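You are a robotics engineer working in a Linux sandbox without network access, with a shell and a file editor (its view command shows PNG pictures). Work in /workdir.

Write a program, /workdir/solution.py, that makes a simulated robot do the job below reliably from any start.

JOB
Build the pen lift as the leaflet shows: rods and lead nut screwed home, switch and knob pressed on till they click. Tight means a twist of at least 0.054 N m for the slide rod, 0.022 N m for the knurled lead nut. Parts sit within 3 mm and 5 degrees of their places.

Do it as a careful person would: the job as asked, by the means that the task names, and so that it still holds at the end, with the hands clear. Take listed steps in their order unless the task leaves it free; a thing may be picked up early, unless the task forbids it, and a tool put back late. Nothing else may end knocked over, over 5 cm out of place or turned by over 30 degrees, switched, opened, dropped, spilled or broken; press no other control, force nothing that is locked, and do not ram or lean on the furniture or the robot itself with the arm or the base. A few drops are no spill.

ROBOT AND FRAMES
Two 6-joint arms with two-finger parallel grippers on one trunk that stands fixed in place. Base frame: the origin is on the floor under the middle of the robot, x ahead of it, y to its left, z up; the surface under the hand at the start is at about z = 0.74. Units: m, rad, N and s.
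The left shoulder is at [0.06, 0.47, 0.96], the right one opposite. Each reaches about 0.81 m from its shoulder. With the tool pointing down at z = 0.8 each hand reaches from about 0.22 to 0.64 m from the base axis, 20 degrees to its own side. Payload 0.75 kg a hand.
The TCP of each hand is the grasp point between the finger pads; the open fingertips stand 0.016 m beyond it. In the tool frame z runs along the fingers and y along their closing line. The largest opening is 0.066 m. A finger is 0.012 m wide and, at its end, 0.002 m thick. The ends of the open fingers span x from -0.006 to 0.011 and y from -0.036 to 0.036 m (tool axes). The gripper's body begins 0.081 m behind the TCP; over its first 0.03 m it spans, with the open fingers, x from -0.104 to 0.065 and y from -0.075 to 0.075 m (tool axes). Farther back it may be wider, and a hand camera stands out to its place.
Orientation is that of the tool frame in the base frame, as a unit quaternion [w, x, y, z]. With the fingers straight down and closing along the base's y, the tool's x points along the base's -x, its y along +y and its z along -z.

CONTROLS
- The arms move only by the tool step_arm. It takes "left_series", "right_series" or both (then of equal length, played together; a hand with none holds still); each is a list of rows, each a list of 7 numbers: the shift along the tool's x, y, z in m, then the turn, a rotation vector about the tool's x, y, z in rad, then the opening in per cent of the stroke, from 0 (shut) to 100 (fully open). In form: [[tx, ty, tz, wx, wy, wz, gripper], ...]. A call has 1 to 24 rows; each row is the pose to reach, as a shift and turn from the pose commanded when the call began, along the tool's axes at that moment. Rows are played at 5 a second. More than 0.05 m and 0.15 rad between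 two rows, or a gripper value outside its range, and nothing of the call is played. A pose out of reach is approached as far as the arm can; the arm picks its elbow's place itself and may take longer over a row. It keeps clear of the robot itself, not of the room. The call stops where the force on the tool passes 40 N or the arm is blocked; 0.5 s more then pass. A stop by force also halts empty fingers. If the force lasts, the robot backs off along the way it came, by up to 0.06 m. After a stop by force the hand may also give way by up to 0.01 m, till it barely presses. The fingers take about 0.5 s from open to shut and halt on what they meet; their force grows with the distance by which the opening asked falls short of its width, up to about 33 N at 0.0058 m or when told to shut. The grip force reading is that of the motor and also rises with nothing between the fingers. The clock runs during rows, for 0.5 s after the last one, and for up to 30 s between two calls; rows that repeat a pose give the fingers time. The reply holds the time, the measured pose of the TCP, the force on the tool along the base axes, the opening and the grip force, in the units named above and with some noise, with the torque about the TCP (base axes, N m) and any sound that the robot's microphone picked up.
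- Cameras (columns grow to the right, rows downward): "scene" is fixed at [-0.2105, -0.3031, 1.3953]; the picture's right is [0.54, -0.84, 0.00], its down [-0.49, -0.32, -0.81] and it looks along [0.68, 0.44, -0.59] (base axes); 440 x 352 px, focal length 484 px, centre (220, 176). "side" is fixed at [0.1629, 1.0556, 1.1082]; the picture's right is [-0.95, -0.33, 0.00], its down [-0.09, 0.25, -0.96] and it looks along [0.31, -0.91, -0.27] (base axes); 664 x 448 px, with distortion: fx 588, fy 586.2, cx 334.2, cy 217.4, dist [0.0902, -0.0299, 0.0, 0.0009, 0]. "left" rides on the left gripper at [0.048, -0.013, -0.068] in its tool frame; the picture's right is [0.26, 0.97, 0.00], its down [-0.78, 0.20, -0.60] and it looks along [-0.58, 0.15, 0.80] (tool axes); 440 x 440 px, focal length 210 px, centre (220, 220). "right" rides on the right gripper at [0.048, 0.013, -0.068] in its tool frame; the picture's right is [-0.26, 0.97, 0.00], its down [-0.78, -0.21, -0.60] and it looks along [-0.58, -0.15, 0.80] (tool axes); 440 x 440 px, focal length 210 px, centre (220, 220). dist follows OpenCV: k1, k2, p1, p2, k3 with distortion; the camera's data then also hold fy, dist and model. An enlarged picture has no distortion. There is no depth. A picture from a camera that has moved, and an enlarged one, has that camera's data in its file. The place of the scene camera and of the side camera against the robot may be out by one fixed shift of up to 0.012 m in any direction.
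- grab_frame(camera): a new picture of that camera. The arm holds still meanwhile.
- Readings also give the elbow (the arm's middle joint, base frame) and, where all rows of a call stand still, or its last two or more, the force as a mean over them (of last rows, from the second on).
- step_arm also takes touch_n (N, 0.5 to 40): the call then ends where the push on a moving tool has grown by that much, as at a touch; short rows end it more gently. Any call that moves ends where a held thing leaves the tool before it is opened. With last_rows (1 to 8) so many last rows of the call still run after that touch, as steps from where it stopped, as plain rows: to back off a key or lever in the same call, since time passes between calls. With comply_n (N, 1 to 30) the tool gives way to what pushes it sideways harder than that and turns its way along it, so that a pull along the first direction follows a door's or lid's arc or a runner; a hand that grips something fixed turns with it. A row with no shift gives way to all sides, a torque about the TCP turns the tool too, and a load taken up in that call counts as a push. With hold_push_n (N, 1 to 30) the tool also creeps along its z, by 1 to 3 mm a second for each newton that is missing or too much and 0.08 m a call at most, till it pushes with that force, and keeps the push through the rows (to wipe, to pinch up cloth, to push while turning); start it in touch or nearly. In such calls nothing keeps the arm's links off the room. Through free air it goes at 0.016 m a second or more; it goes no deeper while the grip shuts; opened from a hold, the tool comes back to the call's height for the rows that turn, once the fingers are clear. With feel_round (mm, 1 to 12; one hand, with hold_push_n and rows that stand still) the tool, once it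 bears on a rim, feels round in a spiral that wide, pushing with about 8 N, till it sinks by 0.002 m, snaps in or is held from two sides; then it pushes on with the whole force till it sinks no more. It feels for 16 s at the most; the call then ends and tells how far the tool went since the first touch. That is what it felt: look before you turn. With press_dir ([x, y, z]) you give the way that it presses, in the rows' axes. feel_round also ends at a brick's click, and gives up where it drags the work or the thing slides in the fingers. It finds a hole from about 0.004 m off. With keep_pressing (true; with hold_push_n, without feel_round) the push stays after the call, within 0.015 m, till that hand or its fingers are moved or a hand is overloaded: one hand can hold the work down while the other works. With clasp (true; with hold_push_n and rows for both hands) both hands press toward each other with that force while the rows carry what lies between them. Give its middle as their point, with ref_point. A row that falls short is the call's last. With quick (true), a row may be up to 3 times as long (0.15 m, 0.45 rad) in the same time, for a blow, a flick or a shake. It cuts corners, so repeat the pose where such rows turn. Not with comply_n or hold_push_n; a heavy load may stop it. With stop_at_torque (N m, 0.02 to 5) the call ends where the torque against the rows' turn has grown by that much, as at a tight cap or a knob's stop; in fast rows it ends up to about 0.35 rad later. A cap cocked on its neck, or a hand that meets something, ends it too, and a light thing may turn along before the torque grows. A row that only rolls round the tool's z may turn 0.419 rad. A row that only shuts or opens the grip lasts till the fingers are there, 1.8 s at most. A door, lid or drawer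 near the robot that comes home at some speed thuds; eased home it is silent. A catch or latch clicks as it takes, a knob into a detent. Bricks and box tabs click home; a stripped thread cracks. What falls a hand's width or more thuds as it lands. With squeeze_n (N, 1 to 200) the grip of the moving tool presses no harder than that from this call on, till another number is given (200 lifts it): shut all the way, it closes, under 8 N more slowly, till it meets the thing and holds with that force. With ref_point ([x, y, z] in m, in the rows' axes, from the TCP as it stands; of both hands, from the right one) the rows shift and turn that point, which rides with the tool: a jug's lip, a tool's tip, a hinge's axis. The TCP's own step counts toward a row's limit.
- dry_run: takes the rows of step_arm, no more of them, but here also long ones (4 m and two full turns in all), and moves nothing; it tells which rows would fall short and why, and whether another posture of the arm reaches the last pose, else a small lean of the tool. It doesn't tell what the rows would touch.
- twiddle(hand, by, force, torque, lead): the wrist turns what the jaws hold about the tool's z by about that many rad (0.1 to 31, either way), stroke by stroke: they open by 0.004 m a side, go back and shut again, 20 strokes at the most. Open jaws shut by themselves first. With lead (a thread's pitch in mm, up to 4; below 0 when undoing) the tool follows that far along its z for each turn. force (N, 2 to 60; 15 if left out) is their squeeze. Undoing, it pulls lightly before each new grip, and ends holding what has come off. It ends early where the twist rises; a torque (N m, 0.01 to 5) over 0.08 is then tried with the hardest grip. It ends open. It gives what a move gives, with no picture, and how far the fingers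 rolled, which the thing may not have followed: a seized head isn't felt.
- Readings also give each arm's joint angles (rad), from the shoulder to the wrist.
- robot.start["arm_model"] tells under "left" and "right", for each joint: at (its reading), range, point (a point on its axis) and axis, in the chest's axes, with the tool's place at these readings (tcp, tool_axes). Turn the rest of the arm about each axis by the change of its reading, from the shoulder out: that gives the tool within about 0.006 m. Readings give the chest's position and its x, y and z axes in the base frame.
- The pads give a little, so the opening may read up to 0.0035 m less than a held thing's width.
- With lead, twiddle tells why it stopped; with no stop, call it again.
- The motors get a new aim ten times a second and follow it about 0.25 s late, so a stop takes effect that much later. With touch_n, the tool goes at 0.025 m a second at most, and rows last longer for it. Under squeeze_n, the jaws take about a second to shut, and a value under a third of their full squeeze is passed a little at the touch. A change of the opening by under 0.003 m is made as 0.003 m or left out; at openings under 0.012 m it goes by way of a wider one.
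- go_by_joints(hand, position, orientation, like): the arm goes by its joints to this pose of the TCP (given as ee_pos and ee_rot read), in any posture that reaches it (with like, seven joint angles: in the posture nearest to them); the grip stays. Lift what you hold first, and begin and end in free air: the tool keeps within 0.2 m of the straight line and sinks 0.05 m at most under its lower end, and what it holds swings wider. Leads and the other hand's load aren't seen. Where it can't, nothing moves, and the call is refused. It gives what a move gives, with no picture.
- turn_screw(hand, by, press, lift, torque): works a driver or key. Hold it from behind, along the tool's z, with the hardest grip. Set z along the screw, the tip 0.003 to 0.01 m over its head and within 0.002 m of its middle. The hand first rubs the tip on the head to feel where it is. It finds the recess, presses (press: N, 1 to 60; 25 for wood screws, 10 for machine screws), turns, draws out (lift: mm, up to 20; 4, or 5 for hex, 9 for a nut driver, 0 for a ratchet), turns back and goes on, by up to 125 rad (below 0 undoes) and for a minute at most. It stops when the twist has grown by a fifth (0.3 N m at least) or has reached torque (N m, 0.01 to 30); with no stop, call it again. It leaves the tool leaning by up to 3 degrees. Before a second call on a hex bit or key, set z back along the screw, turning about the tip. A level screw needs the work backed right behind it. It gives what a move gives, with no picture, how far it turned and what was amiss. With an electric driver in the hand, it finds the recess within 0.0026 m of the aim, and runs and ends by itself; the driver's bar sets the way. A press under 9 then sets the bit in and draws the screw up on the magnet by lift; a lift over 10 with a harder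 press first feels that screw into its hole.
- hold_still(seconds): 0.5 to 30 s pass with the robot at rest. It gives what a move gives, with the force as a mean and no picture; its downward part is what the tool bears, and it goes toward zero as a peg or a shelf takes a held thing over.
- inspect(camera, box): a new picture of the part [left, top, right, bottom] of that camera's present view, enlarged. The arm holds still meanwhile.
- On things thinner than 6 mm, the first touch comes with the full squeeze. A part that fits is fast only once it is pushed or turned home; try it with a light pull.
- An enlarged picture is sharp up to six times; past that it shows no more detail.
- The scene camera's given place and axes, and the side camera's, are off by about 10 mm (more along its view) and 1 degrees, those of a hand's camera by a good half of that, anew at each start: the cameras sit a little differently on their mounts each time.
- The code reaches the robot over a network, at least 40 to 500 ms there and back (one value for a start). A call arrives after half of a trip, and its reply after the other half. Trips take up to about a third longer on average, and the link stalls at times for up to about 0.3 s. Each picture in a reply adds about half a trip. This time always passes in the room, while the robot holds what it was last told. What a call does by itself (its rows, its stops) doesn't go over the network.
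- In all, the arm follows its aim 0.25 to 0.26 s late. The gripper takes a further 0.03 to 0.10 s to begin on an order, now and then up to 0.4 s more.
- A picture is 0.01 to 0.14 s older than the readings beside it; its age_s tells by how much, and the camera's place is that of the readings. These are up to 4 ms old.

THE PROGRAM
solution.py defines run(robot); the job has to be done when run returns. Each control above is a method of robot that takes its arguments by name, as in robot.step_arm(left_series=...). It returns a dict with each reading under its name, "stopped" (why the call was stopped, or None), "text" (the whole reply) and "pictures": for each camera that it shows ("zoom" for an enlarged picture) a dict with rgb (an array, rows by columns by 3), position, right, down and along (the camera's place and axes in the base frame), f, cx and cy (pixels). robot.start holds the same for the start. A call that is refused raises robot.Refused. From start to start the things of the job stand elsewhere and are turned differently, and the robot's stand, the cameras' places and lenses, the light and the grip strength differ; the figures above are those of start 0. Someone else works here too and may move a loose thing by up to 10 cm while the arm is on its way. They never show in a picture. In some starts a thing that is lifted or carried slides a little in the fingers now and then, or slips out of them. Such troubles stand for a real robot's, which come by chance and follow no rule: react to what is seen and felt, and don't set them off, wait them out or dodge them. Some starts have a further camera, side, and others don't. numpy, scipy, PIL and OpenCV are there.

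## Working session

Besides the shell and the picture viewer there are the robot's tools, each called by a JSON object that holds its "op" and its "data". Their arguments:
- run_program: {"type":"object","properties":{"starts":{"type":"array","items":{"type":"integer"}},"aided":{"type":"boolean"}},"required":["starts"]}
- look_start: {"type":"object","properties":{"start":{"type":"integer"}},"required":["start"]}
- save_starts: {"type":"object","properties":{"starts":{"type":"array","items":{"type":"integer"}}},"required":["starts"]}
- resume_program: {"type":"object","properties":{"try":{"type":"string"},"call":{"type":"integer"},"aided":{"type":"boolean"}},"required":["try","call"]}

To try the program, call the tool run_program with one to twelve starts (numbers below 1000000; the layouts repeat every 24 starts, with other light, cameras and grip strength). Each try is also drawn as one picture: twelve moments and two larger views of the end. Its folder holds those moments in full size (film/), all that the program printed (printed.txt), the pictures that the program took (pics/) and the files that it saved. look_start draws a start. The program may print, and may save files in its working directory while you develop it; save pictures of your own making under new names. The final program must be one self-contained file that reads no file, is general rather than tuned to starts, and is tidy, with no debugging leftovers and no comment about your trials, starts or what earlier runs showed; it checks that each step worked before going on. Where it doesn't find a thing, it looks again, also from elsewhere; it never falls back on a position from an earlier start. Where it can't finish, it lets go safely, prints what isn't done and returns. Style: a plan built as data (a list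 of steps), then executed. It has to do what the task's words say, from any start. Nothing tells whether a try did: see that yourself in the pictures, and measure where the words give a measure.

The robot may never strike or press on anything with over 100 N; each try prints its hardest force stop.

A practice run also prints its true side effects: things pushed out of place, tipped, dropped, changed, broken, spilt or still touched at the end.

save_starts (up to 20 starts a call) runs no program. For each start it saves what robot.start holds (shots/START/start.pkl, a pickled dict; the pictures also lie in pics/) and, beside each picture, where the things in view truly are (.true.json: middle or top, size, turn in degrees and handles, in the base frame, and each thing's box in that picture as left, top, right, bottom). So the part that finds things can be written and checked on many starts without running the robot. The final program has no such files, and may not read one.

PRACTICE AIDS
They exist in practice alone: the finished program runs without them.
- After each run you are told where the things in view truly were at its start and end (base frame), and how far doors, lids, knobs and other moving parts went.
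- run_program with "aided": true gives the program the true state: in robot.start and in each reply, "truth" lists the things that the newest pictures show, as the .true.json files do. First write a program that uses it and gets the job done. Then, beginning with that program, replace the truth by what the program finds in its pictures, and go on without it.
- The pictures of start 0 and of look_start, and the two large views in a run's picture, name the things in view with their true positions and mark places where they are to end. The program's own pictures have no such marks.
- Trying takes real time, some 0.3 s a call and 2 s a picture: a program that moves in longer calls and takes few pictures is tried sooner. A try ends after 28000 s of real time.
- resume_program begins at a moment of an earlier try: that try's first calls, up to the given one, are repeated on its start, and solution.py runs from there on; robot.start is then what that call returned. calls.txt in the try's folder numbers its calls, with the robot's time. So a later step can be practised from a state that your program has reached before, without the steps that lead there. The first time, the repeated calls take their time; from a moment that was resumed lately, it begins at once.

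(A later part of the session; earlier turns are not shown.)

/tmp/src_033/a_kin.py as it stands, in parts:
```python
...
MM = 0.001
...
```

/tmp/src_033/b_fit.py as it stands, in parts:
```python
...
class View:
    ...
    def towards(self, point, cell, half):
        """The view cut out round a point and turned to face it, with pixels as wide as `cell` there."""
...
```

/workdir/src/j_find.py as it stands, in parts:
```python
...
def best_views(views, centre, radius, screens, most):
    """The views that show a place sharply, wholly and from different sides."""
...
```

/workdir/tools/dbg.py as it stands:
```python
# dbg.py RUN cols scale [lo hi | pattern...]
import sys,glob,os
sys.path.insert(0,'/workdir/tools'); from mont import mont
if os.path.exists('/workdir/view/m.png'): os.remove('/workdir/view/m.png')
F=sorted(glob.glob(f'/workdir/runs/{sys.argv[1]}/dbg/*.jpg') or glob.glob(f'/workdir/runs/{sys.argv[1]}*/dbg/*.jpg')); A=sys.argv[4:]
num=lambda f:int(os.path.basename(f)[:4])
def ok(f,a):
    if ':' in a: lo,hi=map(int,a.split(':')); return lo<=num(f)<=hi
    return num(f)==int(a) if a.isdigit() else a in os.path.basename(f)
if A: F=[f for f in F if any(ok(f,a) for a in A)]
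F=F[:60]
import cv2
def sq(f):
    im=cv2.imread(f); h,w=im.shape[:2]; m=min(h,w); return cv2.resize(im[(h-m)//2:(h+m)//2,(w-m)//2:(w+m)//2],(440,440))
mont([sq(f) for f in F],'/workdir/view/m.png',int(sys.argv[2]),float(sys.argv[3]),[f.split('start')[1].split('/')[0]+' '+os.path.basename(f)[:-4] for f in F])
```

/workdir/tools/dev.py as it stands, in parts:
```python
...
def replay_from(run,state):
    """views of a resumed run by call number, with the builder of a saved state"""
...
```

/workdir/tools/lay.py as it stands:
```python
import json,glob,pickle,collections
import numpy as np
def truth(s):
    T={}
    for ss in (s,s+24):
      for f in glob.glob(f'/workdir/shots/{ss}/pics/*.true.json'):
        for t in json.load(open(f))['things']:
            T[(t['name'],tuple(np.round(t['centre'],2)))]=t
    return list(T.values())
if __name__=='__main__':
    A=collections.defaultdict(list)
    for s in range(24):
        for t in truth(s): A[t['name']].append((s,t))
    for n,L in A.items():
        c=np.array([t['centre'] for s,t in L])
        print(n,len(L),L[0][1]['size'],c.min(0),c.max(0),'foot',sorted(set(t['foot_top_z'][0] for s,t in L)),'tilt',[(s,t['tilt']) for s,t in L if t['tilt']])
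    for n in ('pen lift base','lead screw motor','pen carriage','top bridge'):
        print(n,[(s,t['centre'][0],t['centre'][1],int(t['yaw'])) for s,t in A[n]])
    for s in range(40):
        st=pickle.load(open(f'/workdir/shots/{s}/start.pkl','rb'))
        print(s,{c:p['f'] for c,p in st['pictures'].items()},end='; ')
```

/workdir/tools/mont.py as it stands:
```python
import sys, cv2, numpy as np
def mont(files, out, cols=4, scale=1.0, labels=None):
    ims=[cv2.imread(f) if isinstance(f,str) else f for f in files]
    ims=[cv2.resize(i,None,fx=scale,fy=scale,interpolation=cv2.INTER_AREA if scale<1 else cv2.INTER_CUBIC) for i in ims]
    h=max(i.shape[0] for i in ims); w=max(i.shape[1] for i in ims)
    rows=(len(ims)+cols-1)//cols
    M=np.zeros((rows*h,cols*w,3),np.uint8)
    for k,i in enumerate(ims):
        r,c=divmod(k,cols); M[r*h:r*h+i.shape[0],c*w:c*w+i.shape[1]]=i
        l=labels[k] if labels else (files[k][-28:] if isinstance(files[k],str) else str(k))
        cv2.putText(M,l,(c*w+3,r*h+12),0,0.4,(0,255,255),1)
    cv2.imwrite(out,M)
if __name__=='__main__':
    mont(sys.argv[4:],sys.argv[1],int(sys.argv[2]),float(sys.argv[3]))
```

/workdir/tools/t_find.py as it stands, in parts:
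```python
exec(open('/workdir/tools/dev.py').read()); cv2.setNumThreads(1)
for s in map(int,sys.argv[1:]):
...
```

{"op": "run_program", "data": {"starts": [111,112,119,105,128,129]}}

```text
start 111: the program ran to its end; ended at 2070 s after 1020 calls; force stops 0; side effects: none; picture: runs/034_start111/film.png
truly, at the start (base frame, m): pen lift base middle [0.467, 0.213, 0.755], turned -85.0 degrees; lead screw motor middle [0.471, 0.619, 0.817], turned -135.0 degrees; pen carriage middle [0.402, 0.441, 0.759], turned -90.0 degrees; stop sleeve middle [0.59, 0.315, 0.757], turned -123.0 degrees; linear bearing middle [0.311, 0.178, 0.754], turned 26.0 degrees; rubber bumper middle [0.566, 0.03, 0.751], turned -15.0 degrees; stop sleeve middle [0.473, 0.473, 0.766], turned -90.0 degrees; linear bearing middle [0.611, 0.262, 0.754], turned -68.0 degrees; rubber bumper middle [0.471, -0.001, 0.754], turned -90.0 degrees; top bridge middle [0.417, 0.006, 0.76], turned 17.0 degrees; red-sealed bearing middle [0.47, -0.056, 0.758], turned -90.0 degrees; plotter pen middle [0.476, 0.386, 0.803], turned -90.0 degrees; copper pen weight middle [0.461, -0.164, 0.747], turned 16.0 degrees; slide rod middle [0.541, 0.453, 0.81], turned -90.0 degrees; slide rod middle [0.54, 0.388, 0.81], turned -90.0 degrees; knurled lead nut middle [0.598, 0.156, 0.748], turned 157.0 degrees
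truly, at the end (base frame, m): pen lift base middle [0.464, 0.213, 0.755], turned -84.0 degrees; lead screw motor middle [0.475, 0.214, 0.831], turned -84.0 degrees; pen carriage middle [0.454, 0.212, 0.814], turned -84.0 degrees; stop sleeve middle [0.479, 0.162, 0.787], turned -67.0 degrees; linear bearing middle [0.48, 0.162, 0.823], turned -74.0 degrees; rubber bumper middle [0.469, 0.266, 0.842], turned 61.0 degrees; stop sleeve middle [0.469, 0.265, 0.787], turned -74.0 degrees; linear bearing middle [0.469, 0.266, 0.823], turned -52.0 degrees; rubber bumper middle [0.479, 0.162, 0.842], turned 176.0 degrees; top bridge middle [0.474, 0.214, 0.881], turned 96.0 degrees; red-sealed bearing middle [0.475, 0.214, 0.886], turned -72.0 degrees; plotter pen middle [0.432, 0.21, 0.812], turned -175.0 degrees; copper pen weight middle [0.431, 0.21, 0.833], turned 64.0 degrees; slide rod middle [0.48, 0.162, 0.824], turned 97.0 degrees; slide rod middle [0.469, 0.266, 0.824], turned 118.0 degrees; knurled lead nut middle [0.475, 0.214, 0.828], turned 123.0 degrees
Trying again: test drop.
Trying again: there was no room to take the weight.
Step 13: the weight is in place.

start 112: the program ran to its end; ended at 3017 s after 1352 calls; force stops 0; side effects: none; picture: runs/034_start112/film.png
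truly, at the start (base frame, m): pen lift base middle [0.476, 0.131, 0.755], turned -98.0 degrees; lead screw motor middle [0.593, 0.327, 0.817], turned -2.0 degrees; pen carriage middle [0.387, 0.342, 0.759], turned -90.0 degrees; stop sleeve middle [0.593, 0.518, 0.757], turned -4.0 degrees; linear bearing middle [0.596, 0.165, 0.754], turned -20.0 degrees; rubber bumper middle [0.466, -0.316, 0.745], turned -33.0 degrees; stop sleeve middle [0.458, 0.375, 0.766], turned -90.0 degrees; linear bearing middle [0.501, -0.191, 0.763], turned -142.0 degrees; rubber bumper middle [0.47, -0.1, 0.754], turned -90.0 degrees; top bridge middle [0.595, -0.19, 0.751], turned 123.0 degrees; red-sealed bearing middle [0.47, -0.156, 0.758], turned -90.0 degrees; plotter pen middle [0.462, 0.288, 0.803], turned -90.0 degrees; copper pen weight middle [0.444, -0.023, 0.756], turned -131.0 degrees; slide rod middle [0.526, 0.355, 0.81], turned -90.0 degrees; slide rod middle [0.526, 0.29, 0.81], turned -90.0 degrees; knurled lead nut middle [0.608, -0.319, 0.748], turned -78.0 degrees
truly, at the end (base frame, m): pen lift base middle [0.475, 0.132, 0.755], turned -98.0 degrees; lead screw motor middle [0.486, 0.131, 0.831], turned -98.0 degrees; pen carriage middle [0.465, 0.133, 0.814], turned -97.0 degrees; stop sleeve middle [0.492, 0.182, 0.787], turned -42.0 degrees; linear bearing middle [0.478, 0.079, 0.823], turned 60.0 degrees; rubber bumper middle [0.492, 0.182, 0.842], turned 95.0 degrees; stop sleeve middle [0.478, 0.079, 0.787], turned 68.0 degrees; linear bearing middle [0.492, 0.182, 0.823], turned 162.0 degrees; rubber bumper middle [0.478, 0.079, 0.842], turned -15.0 degrees; top bridge middle [0.485, 0.131, 0.881], turned -98.0 degrees; red-sealed bearing middle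 [0.486, 0.131, 0.886], turned -153.0 degrees; plotter pen middle [0.443, 0.137, 0.812], turned 171.0 degrees; copper pen weight middle [0.443, 0.137, 0.833], turned -106.0 degrees; slide rod middle [0.492, 0.182, 0.824], turned -180.0 degrees; slide rod middle [0.479, 0.079, 0.824], turned 104.0 degrees; knurled lead nut middle [0.486, 0.131, 0.828], turned -50.0 degrees
Trying again: test drop.
Trying again: the slide rod has slipped out of the fingers.
Trying again: test drop.
Trying again: there was no room to take the stop sleeve.
Trying again: there was no room to take the stop sleeve.
Trying again: there was no room to take the stop sleeve.
Trying again: the right arm was stopped: stopped in row 7 (right hand): the held thing left the tool; the comm
Trying again: the left hand is held up by something.
Trying again: the bridge is not where it was.
Step 13: the weight is in place.

start 119: the program ran to its end; ended at 1508 s after 688 calls; force stops 0; side effects: none; picture: runs/034_start119/film.png
truly, at the start (base frame, m): pen lift base middle [0.462, 0.27, 0.755], turned -100.0 degrees; lead screw motor middle [0.599, 0.626, 0.817], turned -80.0 degrees; pen carriage middle [0.351, 0.523, 0.759], turned 90.0 degrees; stop sleeve middle [0.524, 0.419, 0.766], turned -31.0 degrees; linear bearing middle [0.486, -0.108, 0.754], turned -18.0 degrees; rubber bumper middle [0.591, 0.418, 0.745], turned 114.0 degrees; stop sleeve middle [0.437, 0.538, 0.766], turned -89.0 degrees; linear bearing middle [0.505, 0.109, 0.763], turned -35.0 degrees; rubber bumper middle [0.47, 0.05, 0.754], turned -90.0 degrees; top bridge middle [0.38, -0.137, 0.751], turned 100.0 degrees; red-sealed bearing middle [0.47, -0.006, 0.758], turned -90.0 degrees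; plotter pen middle [0.442, 0.451, 0.803], turned -89.0 degrees; copper pen weight middle [0.548, 0.125, 0.756], turned 122.0 degrees; slide rod middle [0.505, 0.519, 0.81], turned -89.0 degrees; slide rod middle [0.506, 0.454, 0.81], turned -89.0 degrees; knurled lead nut middle [0.269, 0.232, 0.748], turned 163.0 degrees
truly, at the end (base frame, m): pen lift base middle [0.462, 0.27, 0.755], turned -100.0 degrees; lead screw motor middle [0.794, 0.572, 0.761], turned -162.0 degrees; pen carriage middle [0.351, 0.524, 0.759], turned 89.0 degrees; stop sleeve middle [0.44, 0.394, 0.749], turned 91.0 degrees; linear bearing middle [0.486, -0.108, 0.754], turned -18.0 degrees; rubber bumper middle [0.591, 0.418, 0.745], turned 114.0 degrees; stop sleeve middle [0.437, 0.538, 0.766], turned -89.0 degrees; linear bearing middle [0.505, 0.109, 0.763], turned -35.0 degrees; rubber bumper middle [0.47, 0.05, 0.754], turned -90.0 degrees; top bridge middle [0.38, -0.137, 0.751], turned 100.0 degrees; red-sealed bearing middle [0.47, -0.006, 0.758], turned -90.0 degrees; plotter pen middle [0.441, 0.451, 0.803], turned -89.0 degrees; copper pen weight middle [0.548, 0.125, 0.756], turned 122.0 degrees; slide rod middle [0.505, 0.518, 0.81], turned -89.0 degrees; slide rod middle [0.505, 0.453, 0.81], turned -90.0 degrees; knurled lead nut middle [0.269, 0.232, 0.748], turned 163.0 degrees
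Trying again: test drop.
Trying again: there was no room to take the motor.
Trying again: the motor is not where it was.
Trying again: there was no room to take the motor.
Trying again: the motor is not where it was.
Trying again: there was no room to take the motor.
Trying again: there was no room to take the motor.
Trying again: there was no room to take the motor.
Trying again: there was no room to take the motor.
Trying again: there was no room to take the motor.
Trying again: there was no room to take the motor.
Trying again: there was no room to take the motor.
Trying again: there was no room to take the motor.
Trying again: there was no room to take the motor.
Trying again: there was no room to take the motor.
Trying again: there was no room to take the motor.
Trying again: there was no room to take the motor.
Trying again: there was no room to take the motor.
Trying again: there was no room to take the motor.
Trying again: there was no room to take the motor.
Stopping: there was no room to take the motor. Not fitted: motor, slide rod, slide rod, stop sleeve, stop slee

start 105: the program ran to its end; ended at 844 s after 444 calls; force stops 0; side effects: none; picture: runs/034_start105/film.png
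truly, at the start (base frame, m): pen lift base middle [0.436, 0.075, 0.755], turned -88.0 degrees; lead screw motor middle [0.62, 0.347, 0.817], turned -149.0 degrees; pen carriage middle [0.337, 0.292, 0.759], turned -90.0 degrees; stop sleeve middle [0.563, 0.279, 0.757], turned -19.0 degrees; linear bearing middle [0.624, -0.225, 0.754], turned -15.0 degrees; rubber bumper middle [0.313, 0.168, 0.745], turned 30.0 degrees; stop sleeve middle [0.408, 0.325, 0.766], turned -90.0 degrees; linear bearing middle [0.588, -0.335, 0.754], turned -73.0 degrees; rubber bumper middle [0.42, -0.15, 0.754], turned -90.0 degrees; top bridge middle [0.372, -0.134, 0.759], turned -95.0 degrees; red-sealed bearing middle [0.42, -0.206, 0.758], turned -90.0 degrees; plotter pen middle [0.412, 0.238, 0.803], turned -90.0 degrees; copper pen weight middle [0.3, -0.104, 0.756], turned 110.0 degrees; slide rod middle [0.476, 0.305, 0.81], turned -90.0 degrees; slide rod middle [0.476, 0.24, 0.81], turned -90.0 degrees; knurled lead nut middle [0.433, -0.267, 0.757], turned -25.0 degrees
truly, at the end (base frame, m): pen lift base middle [0.416, 0.103, 0.755], turned -89.0 degrees; lead screw motor middle [0.425, 0.103, 0.831], turned -89.0 degrees; pen carriage middle [0.337, 0.292, 0.759], turned -90.0 degrees; stop sleeve middle [0.563, 0.279, 0.757], turned -19.0 degrees; linear bearing middle [0.624, -0.225, 0.754], turned -15.0 degrees; rubber bumper middle [0.313, 0.168, 0.745], turned 30.0 degrees; stop sleeve middle [0.408, 0.325, 0.766], turned -90.0 degrees; linear bearing middle [0.588, -0.335, 0.754], turned -73.0 degrees; rubber bumper middle [0.42, -0.15, 0.754], turned -90.0 degrees; top bridge middle [0.372, -0.134, 0.759], turned -95.0 degrees; red-sealed bearing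 middle [0.42, -0.206, 0.758], turned -90.0 degrees; plotter pen middle [0.412, 0.238, 0.803], turned -90.0 degrees; copper pen weight middle [0.3, -0.104, 0.756], turned 110.0 degrees; slide rod middle [0.448, 0.209, 0.81], turned -8.0 degrees; slide rod middle [0.427, 0.051, 0.824], turned 92.0 degrees; knurled lead nut middle [0.433, -0.267, 0.757], turned -25.0 degrees
Trying again: test drop.
Trying again: there was no room to take the slide rod.
Stopping: no slide rod is to be found. Not fitted: slide rod, stop sleeve, stop sleeve, carriage, linear beari

start 128: the program ran to its end; ended at 1762 s after 824 calls; force stops 0; side effects: none; picture: runs/034_start128/film.png
truly, at the start (base frame, m): pen lift base middle [0.474, 0.241, 0.755], turned -87.0 degrees; lead screw motor middle [0.652, 0.543, 0.817], turned 115.0 degrees; pen carriage middle [0.34, 0.505, 0.759], turned -85.0 degrees; stop sleeve middle [0.579, 0.504, 0.757], turned -21.0 degrees; linear bearing middle [0.306, 0.239, 0.754], turned 178.0 degrees; rubber bumper middle [0.511, -0.024, 0.754], turned 114.0 degrees; stop sleeve middle [0.428, 0.472, 0.766], turned -90.0 degrees; linear bearing middle [0.566, 0.334, 0.754], turned 36.0 degrees; rubber bumper middle [0.47, 0.0, 0.754], turned -90.0 degrees; top bridge middle [0.365, 0.012, 0.762], turned -77.0 degrees; red-sealed bearing middle [0.47, -0.056, 0.758], turned -90.0 degrees; plotter pen middle [0.433, 0.385, 0.803], turned -90.0 degrees; copper pen weight middle [0.295, -0.085, 0.747], turned 172.0 degrees; slide rod middle [0.496, 0.452, 0.81], turned -90.0 degrees; slide rod middle [0.497, 0.387, 0.81], turned -90.0 degrees; knurled lead nut middle [0.344, -0.21, 0.748], turned -152.0 degrees
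truly, at the end (base frame, m): pen lift base middle [0.474, 0.24, 0.755], turned -88.0 degrees; lead screw motor middle [0.484, 0.241, 0.831], turned -88.0 degrees; pen carriage middle [0.339, 0.505, 0.759], turned -85.0 degrees; stop sleeve middle [0.579, 0.504, 0.757], turned -21.0 degrees; linear bearing middle [0.306, 0.239, 0.754], turned 178.0 degrees; rubber bumper middle [0.511, -0.024, 0.754], turned 114.0 degrees; stop sleeve middle [0.427, 0.472, 0.766], turned -90.0 degrees; linear bearing middle [0.566, 0.334, 0.754], turned 36.0 degrees; rubber bumper middle [0.47, 0.0, 0.754], turned -90.0 degrees; top bridge middle [0.365, 0.012, 0.762], turned -77.0 degrees; red-sealed bearing middle [0.47, -0.056, 0.758], turned -90.0 degrees; plotter pen middle [0.431, 0.384, 0.803], turned 44.0 degrees; copper pen weight middle [0.295, -0.085, 0.747], turned 172.0 degrees; slide rod middle [0.462, 0.388, 0.754], turned -36.0 degrees; slide rod middle [0.486, 0.189, 0.824], turned 116.0 degrees; knurled lead nut middle [0.344, -0.21, 0.748], turned -152.0 degrees
Trying again: test drop.
Stopping: it takes too many moves. Not fitted: slide rod, stop sleeve, stop sleeve, carriage, linear bearing,

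start 129: the program ran to its end; ended at 2646 s after 1109 calls; force stops 0; side effects: none; picture: runs/034_start129/film.png
truly, at the start (base frame, m): pen lift base middle [0.436, 0.075, 0.755], turned -88.0 degrees; lead screw motor middle [0.62, 0.347, 0.817], turned -149.0 degrees; pen carriage middle [0.337, 0.292, 0.759], turned -90.0 degrees; stop sleeve middle [0.563, 0.279, 0.757], turned -19.0 degrees; linear bearing middle [0.624, -0.225, 0.754], turned -15.0 degrees; rubber bumper middle [0.313, 0.168, 0.745], turned 30.0 degrees; stop sleeve middle [0.408, 0.325, 0.766], turned -90.0 degrees; linear bearing middle [0.588, -0.335, 0.754], turned -73.0 degrees; rubber bumper middle [0.42, -0.15, 0.754], turned -90.0 degrees; top bridge middle [0.372, -0.134, 0.759], turned -95.0 degrees; red-sealed bearing middle [0.42, -0.206, 0.758], turned -90.0 degrees; plotter pen middle [0.412, 0.238, 0.803], turned -90.0 degrees; copper pen weight middle [0.3, -0.104, 0.756], turned 110.0 degrees; slide rod middle [0.476, 0.305, 0.81], turned -90.0 degrees; slide rod middle [0.476, 0.24, 0.81], turned -90.0 degrees; knurled lead nut middle [0.433, -0.267, 0.757], turned -25.0 degrees
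truly, at the end (base frame, m): pen lift base middle [0.416, 0.101, 0.755], turned -88.0 degrees; lead screw motor middle [0.426, 0.101, 0.831], turned -89.0 degrees; pen carriage middle [0.406, 0.101, 0.814], turned -88.0 degrees; stop sleeve middle [0.428, 0.049, 0.787], turned 21.0 degrees; linear bearing middle [0.425, 0.153, 0.822], turned -53.0 degrees; rubber bumper middle [0.428, 0.05, 0.842], turned -60.0 degrees; stop sleeve middle [0.424, 0.153, 0.787], turned 50.0 degrees; linear bearing middle [0.428, 0.049, 0.822], turned 128.0 degrees; rubber bumper middle [0.424, 0.153, 0.842], turned 164.0 degrees; top bridge middle [0.426, 0.101, 0.881], turned 92.0 degrees; red-sealed bearing middle [0.426, 0.101, 0.886], turned -145.0 degrees; plotter pen middle [0.412, 0.239, 0.803], turned -95.0 degrees; copper pen weight middle [0.3, -0.104, 0.756], turned 110.0 degrees; slide rod middle [0.428, 0.049, 0.824], turned 79.0 degrees; slide rod middle [0.425, 0.153, 0.824], turned 92.0 degrees; knurled lead nut middle [0.426, 0.101, 0.828], turned 79.0 degrees
Trying again: test drop.
Trying again: the thread of the slide rod has not caught.
Trying again: test drop.
Stopping: no pen is to be found. Not fitted: pen, weight.
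```

```bash
cd /workdir && f(){ grep -E "DROPPED|found|== pick|put down|drag|ends|Trouble|GivingUp" runs/034_start$1/log.txt | sed 's/Traceback.*\(Trouble\|GivingUp\)/ \1/' | cut -c1-130 | awk '/DROPPED/{f=1} f' | head -$2; }; echo 119; f 119 42; echo 105; f 105 22; echo 128; f 128 34
```

```text
119
138 290s DROPPED motor [565.8 420.5 841.4]
138 290s  Trouble: test drop
154 314s found motor 0.86;
165 342s found motor 0.89;
165 342s drag out motor ('left', array([ 0.,  0., -1.]), array([  0., -35.,   0.]))
171 369s  Trouble: there was no room to take the motor
198 416s found motor 0.85;
204 436s found motor 0.86;
204 436s == pick motor left cost 6.22 lean 43.79 tilt 90.75
206 449s  Trouble: the motor is not where it was
232 494s found motor 0.85;
238 515s found motor 0.87;
238 515s drag out motor ('left', array([ 0.,  0., -1.]), array([  0., -35.,   0.]))
244 545s  Trouble: there was no room to take the motor
271 592s found motor 0.92;
281 622s found motor 0.90;
281 622s == pick motor left cost 2.86 lean 120.00 tilt 90.00
289 646s put down 23.22 [703.5 580.5 759.9]
296 669s == pick motor left cost 1.12 lean 120.00 tilt 90.00
306 686s put down 25.55 [703.5 580.5 759.9]
313 701s == pick motor left cost 1.80 lean 127.00 tilt 90.00
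323 717s put down 25.57 [703.5 580.5 759.9]
329 732s == pick motor left cost 1.44 lean 120.00 tilt 90.00
338 746s put down 25.51 [703.5 580.5 759.9]
345 761s == pick motor left cost 1.28 lean 120.00 tilt 90.00
348 765s  Trouble: the motor is not where it was
361 789s found motor 1.00;
365 802s found motor 0.96;
365 802s drag out motor ('left', array([ 0.8, -0.2, -0.6]), array([-24.7,  24.7,   0. ]))
373 827s  Trouble: there was no room to take the motor
383 842s found motor 1.02;
387 850s found motor 0.96;
387 850s drag out motor ('left', array([ 0.8, -0.2, -0.6]), array([-24.7,  24.7,   0. ]))
395 874s  Trouble: there was no room to take the motor
405 890s found motor 1.03;
409 898s found motor 0.97;
409 898s drag out motor ('left', array([ 0.6, -0.2, -0.8]), array([-24.7,  24.7,   0. ]))
416 921s  Trouble: there was no room to take the motor
427 940s found motor 1.01;
431 948s found motor 0.94;
431 948s drag out motor ('left', array([ 0.6, -0.2, -0.8]), array([-24.7,  24.7,   0. ]))
437 968s  Trouble: there was no room to take the motor
105
176 323s DROPPED slide rod [453.4 210.7 975.1]
176 323s  Trouble: test drop
204 374s found slide rod 0.70;
209 386s found slide rod 0.70;
209 386s drag out slide rod None
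209 386s  Trouble: there was no room to take the slide rod
236 465s found
293 551s found slide rod 0.00;
296 562s found slide rod 0.00;
296 562s == pick slide rod left cost 0.01 lean 0.00 tilt 0.00
299 573s ends 0.77 0.54
438 820s found slide rod 0.00;
441 832s found slide rod 0.00;
443 837s found slide rod 0.00;
443 837s  GivingUp: no slide rod is to be found
128
200 385s DROPPED slide rod [513.5 454.8 918.9]
200 385s  Trouble: test drop
221 413s ends 2.13 1.89
221 413s found slide rod 0.86;
225 422s ends 3.32 2.97
225 422s found slide rod 0.89;
225 422s == pick slide rod left cost 0.00 lean 0.00 tilt 0.00
228 433s ends 0.76 0.45
311 602s == pick pen left cost 0.00 lean 0.00 tilt 0.00
320 627s put down 3.00 [441.1 387.9 749.5]
332 653s == pick pen left cost 0.00 lean 0.00 tilt 0.00
343 679s put down 3.00 [441.1 387.9 749.5]
354 704s == pick pen left cost 0.00 lean 0.00 tilt 0.00
367 732s put down 3.00 [441.1 387.9 749.5]
382 766s == pick pen left cost 0.00 lean 0.00 tilt 0.00
390 787s put down 3.00 [441.1 387.9 749.5]
405 813s == pick pen left cost 0.00 lean 0.00 tilt 0.00
414 835s put down 3.00 [441.1 387.9 749.5]
425 855s == pick pen left cost 0.00 lean 0.00 tilt 0.00
434 877s put down 3.00 [441.1 387.9 749.5]
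450 911s == pick pen left cost 0.00 lean 0.00 tilt 0.00
459 933s put down 3.00 [441.1 387.9 749.5]
471 956s == pick pen left cost 0.00 lean 0.00 tilt 0.00
479 977s put down 3.00 [441.1 387.9 749.5]
489 997s == pick pen left cost 0.00 lean 0.00 tilt 0.00
497 1017s put down 3.00 [441.1 387.9 749.5]
509 1045s == pick pen left cost 0.00 lean 0.00 tilt 0.00
517 1066s put down 3.00 [441.1 387.9 749.5]
530 1095s == pick pen left cost 0.00 lean 0.00 tilt 0.00
539 1117s put down 3.00 [441.1 387.9 749.5]
551 1141s == pick pen left cost 0.00 lean 0.00 tilt 0.00
559 1161s put down 3.00 [441.1 387.9 749.5]
569 1181s == pick pen left cost 0.00 lean 0.00 tilt 0.00
577 1201s put down 3.00 [441.1 387.9 749.5]
```

```bash
cd /workdir && cat > tools/at.py <<'E'
# at.py scale (RUN x,y,z lo:hi n)...
exec(open('/workdir/tools/dev.py').read())
ims=[];lab=[];A=sys.argv[2:];C={}
for run,p,rng,n in zip(*[iter(A)]*4):
    if run not in C: C[run]=replay_from(run,run+'/state_s')[1]
    lo,hi=map(int,rng.split(':')); p=np.array(eval(p)); W=[v for i,v in C[run].items() if lo<=i<=hi]
    for v in best_views(W,p,0.06,[],int(n)):
        c=v.towards(p,0.5*MM,220); ims.append(cv2.resize(c.rgb[:,:,::-1],(440,440))); lab.append(run[9:]+' '+rng)
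mont(ims,'/workdir/view/m.png',min(len(ims),int(3.7/float(sys.argv[1]))),float(sys.argv[1]),lab)
E
python3 tools/at.py 0.7 034_start105 .448,.209,.80 380:444 3 034_start128 .462,.388,.754 170:220 2
```

```text
(no output)
```

View /workdir/view/m.png

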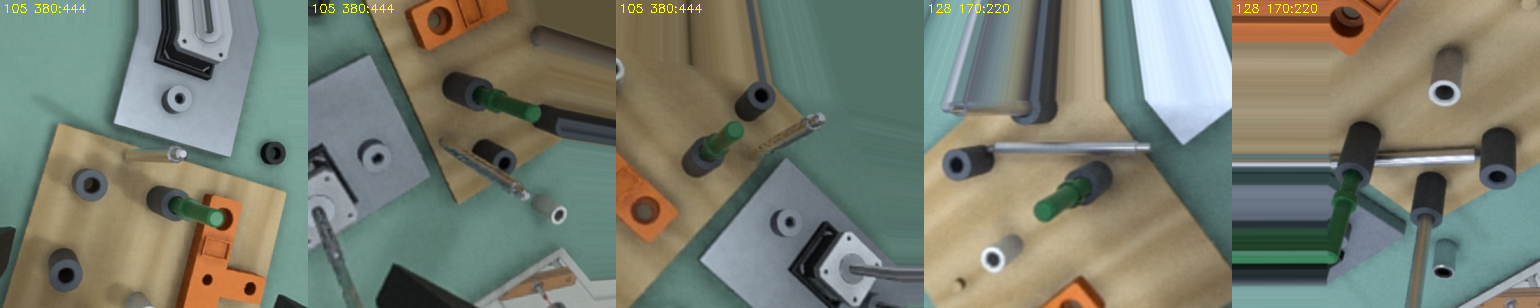

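```bash
cd /workdir && ls tools | tr '\n' ' '; grep -E "hover|held|gripped" runs/034_start119/log.txt | sed -n '4,30p' | cut -c1-110; python3 tools/dbg.py 034_start119 6 0.6 205:207 282:300 346:349
```

```text
__pycache__ aims.py at.py cl.py dbg.py dev.py dim2.py dimhead.py dims.py ed.py errl.py errm.py fg.py fr.py fr2.py fr3.py fr4.py fr5.py fr6.py fr7.py fr8.py fr9.py lagdata.py lay.py leaf.py lg.sh miss.py mk.sh mon.sh mont.py par.sh plot.py proj.py show.py sum.py t_cal.py t_cal2.py t_cls.py t_col.py t_find.py t_find_old.py t_leaf.py t_map.py t_mount.py tag.py tr.sh tw.py 206 449s hover motor sup 0.23 n 252 [-5.2 -5.5 -2.3] [-0.2  4.9 -0.7]
283 635s hover motor sup 0.40 n 235 [ 1.4  0.1 -0.4] [0.6 0.3 0.4]
287 643s gripped [0.2 0.1 0.7] 41.60 33.00
289 646s held motor sup 0.45 n 207 [-4.2  0.1  2.3] [ 0.2 -8.6 -0.3]
292 658s held motor sup 0.50 n 187 [ 1.  -0.1  1.9] [ 0.9  6.9 -0. ]
299 674s hover motor sup 0.42 n 225 [-0.3  0.9  0.9] [-0.3  0.6  0.7]
304 683s gripped [ 0.1 -0.6  0.4] 41.60 33.00
306 686s held motor sup 0.46 n 193 [ 0.3  0.2 -0.1] [-0.4 -3.2  0.7]
308 688s held motor sup 0.38 n 194 [ 0. -0.  0.] [-0. -0. -0.]
309 688s held motor sup 0.39 n 194 [ 0. -0.  0.] [-0. -0. -0.]
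316 705s hover motor sup 0.45 n 291 [0.9 1.4 0.3] [-0.2  0.9  0.3]
321 715s gripped [-0.1 -0.1 -0.8] 41.60 33.10
323 717s held motor sup 0.56 n 250 [-0.4  0.1 -0.3] [-0.1 -2.3  0.6]
325 720s held motor sup 0.53 n 252 [0. 0. 0.] [-0.  0.  0.]
332 736s hover motor sup 0.42 n 221 [0.9 1.4 0.8] [-0.5  0.9  0.7]
336 744s gripped [ 0.3 -0.4 -1.1] 41.60 33.10
338 746s held motor sup 0.45 n 193 [-0.2  0.1  0.1] [ 0.  -1.1  0.6]
340 749s held motor sup 0.35 n 193 [ 0. -0.  0.] [ 0. -0. -0.]
341 749s held motor sup 0.36 n 192 [ 0. -0.  0.] [ 0. -0. -0.]
348 765s hover motor sup 0.02 n 235 [-0.3  0.7 -0. ] [ 0.  -0.  -1.3]
```

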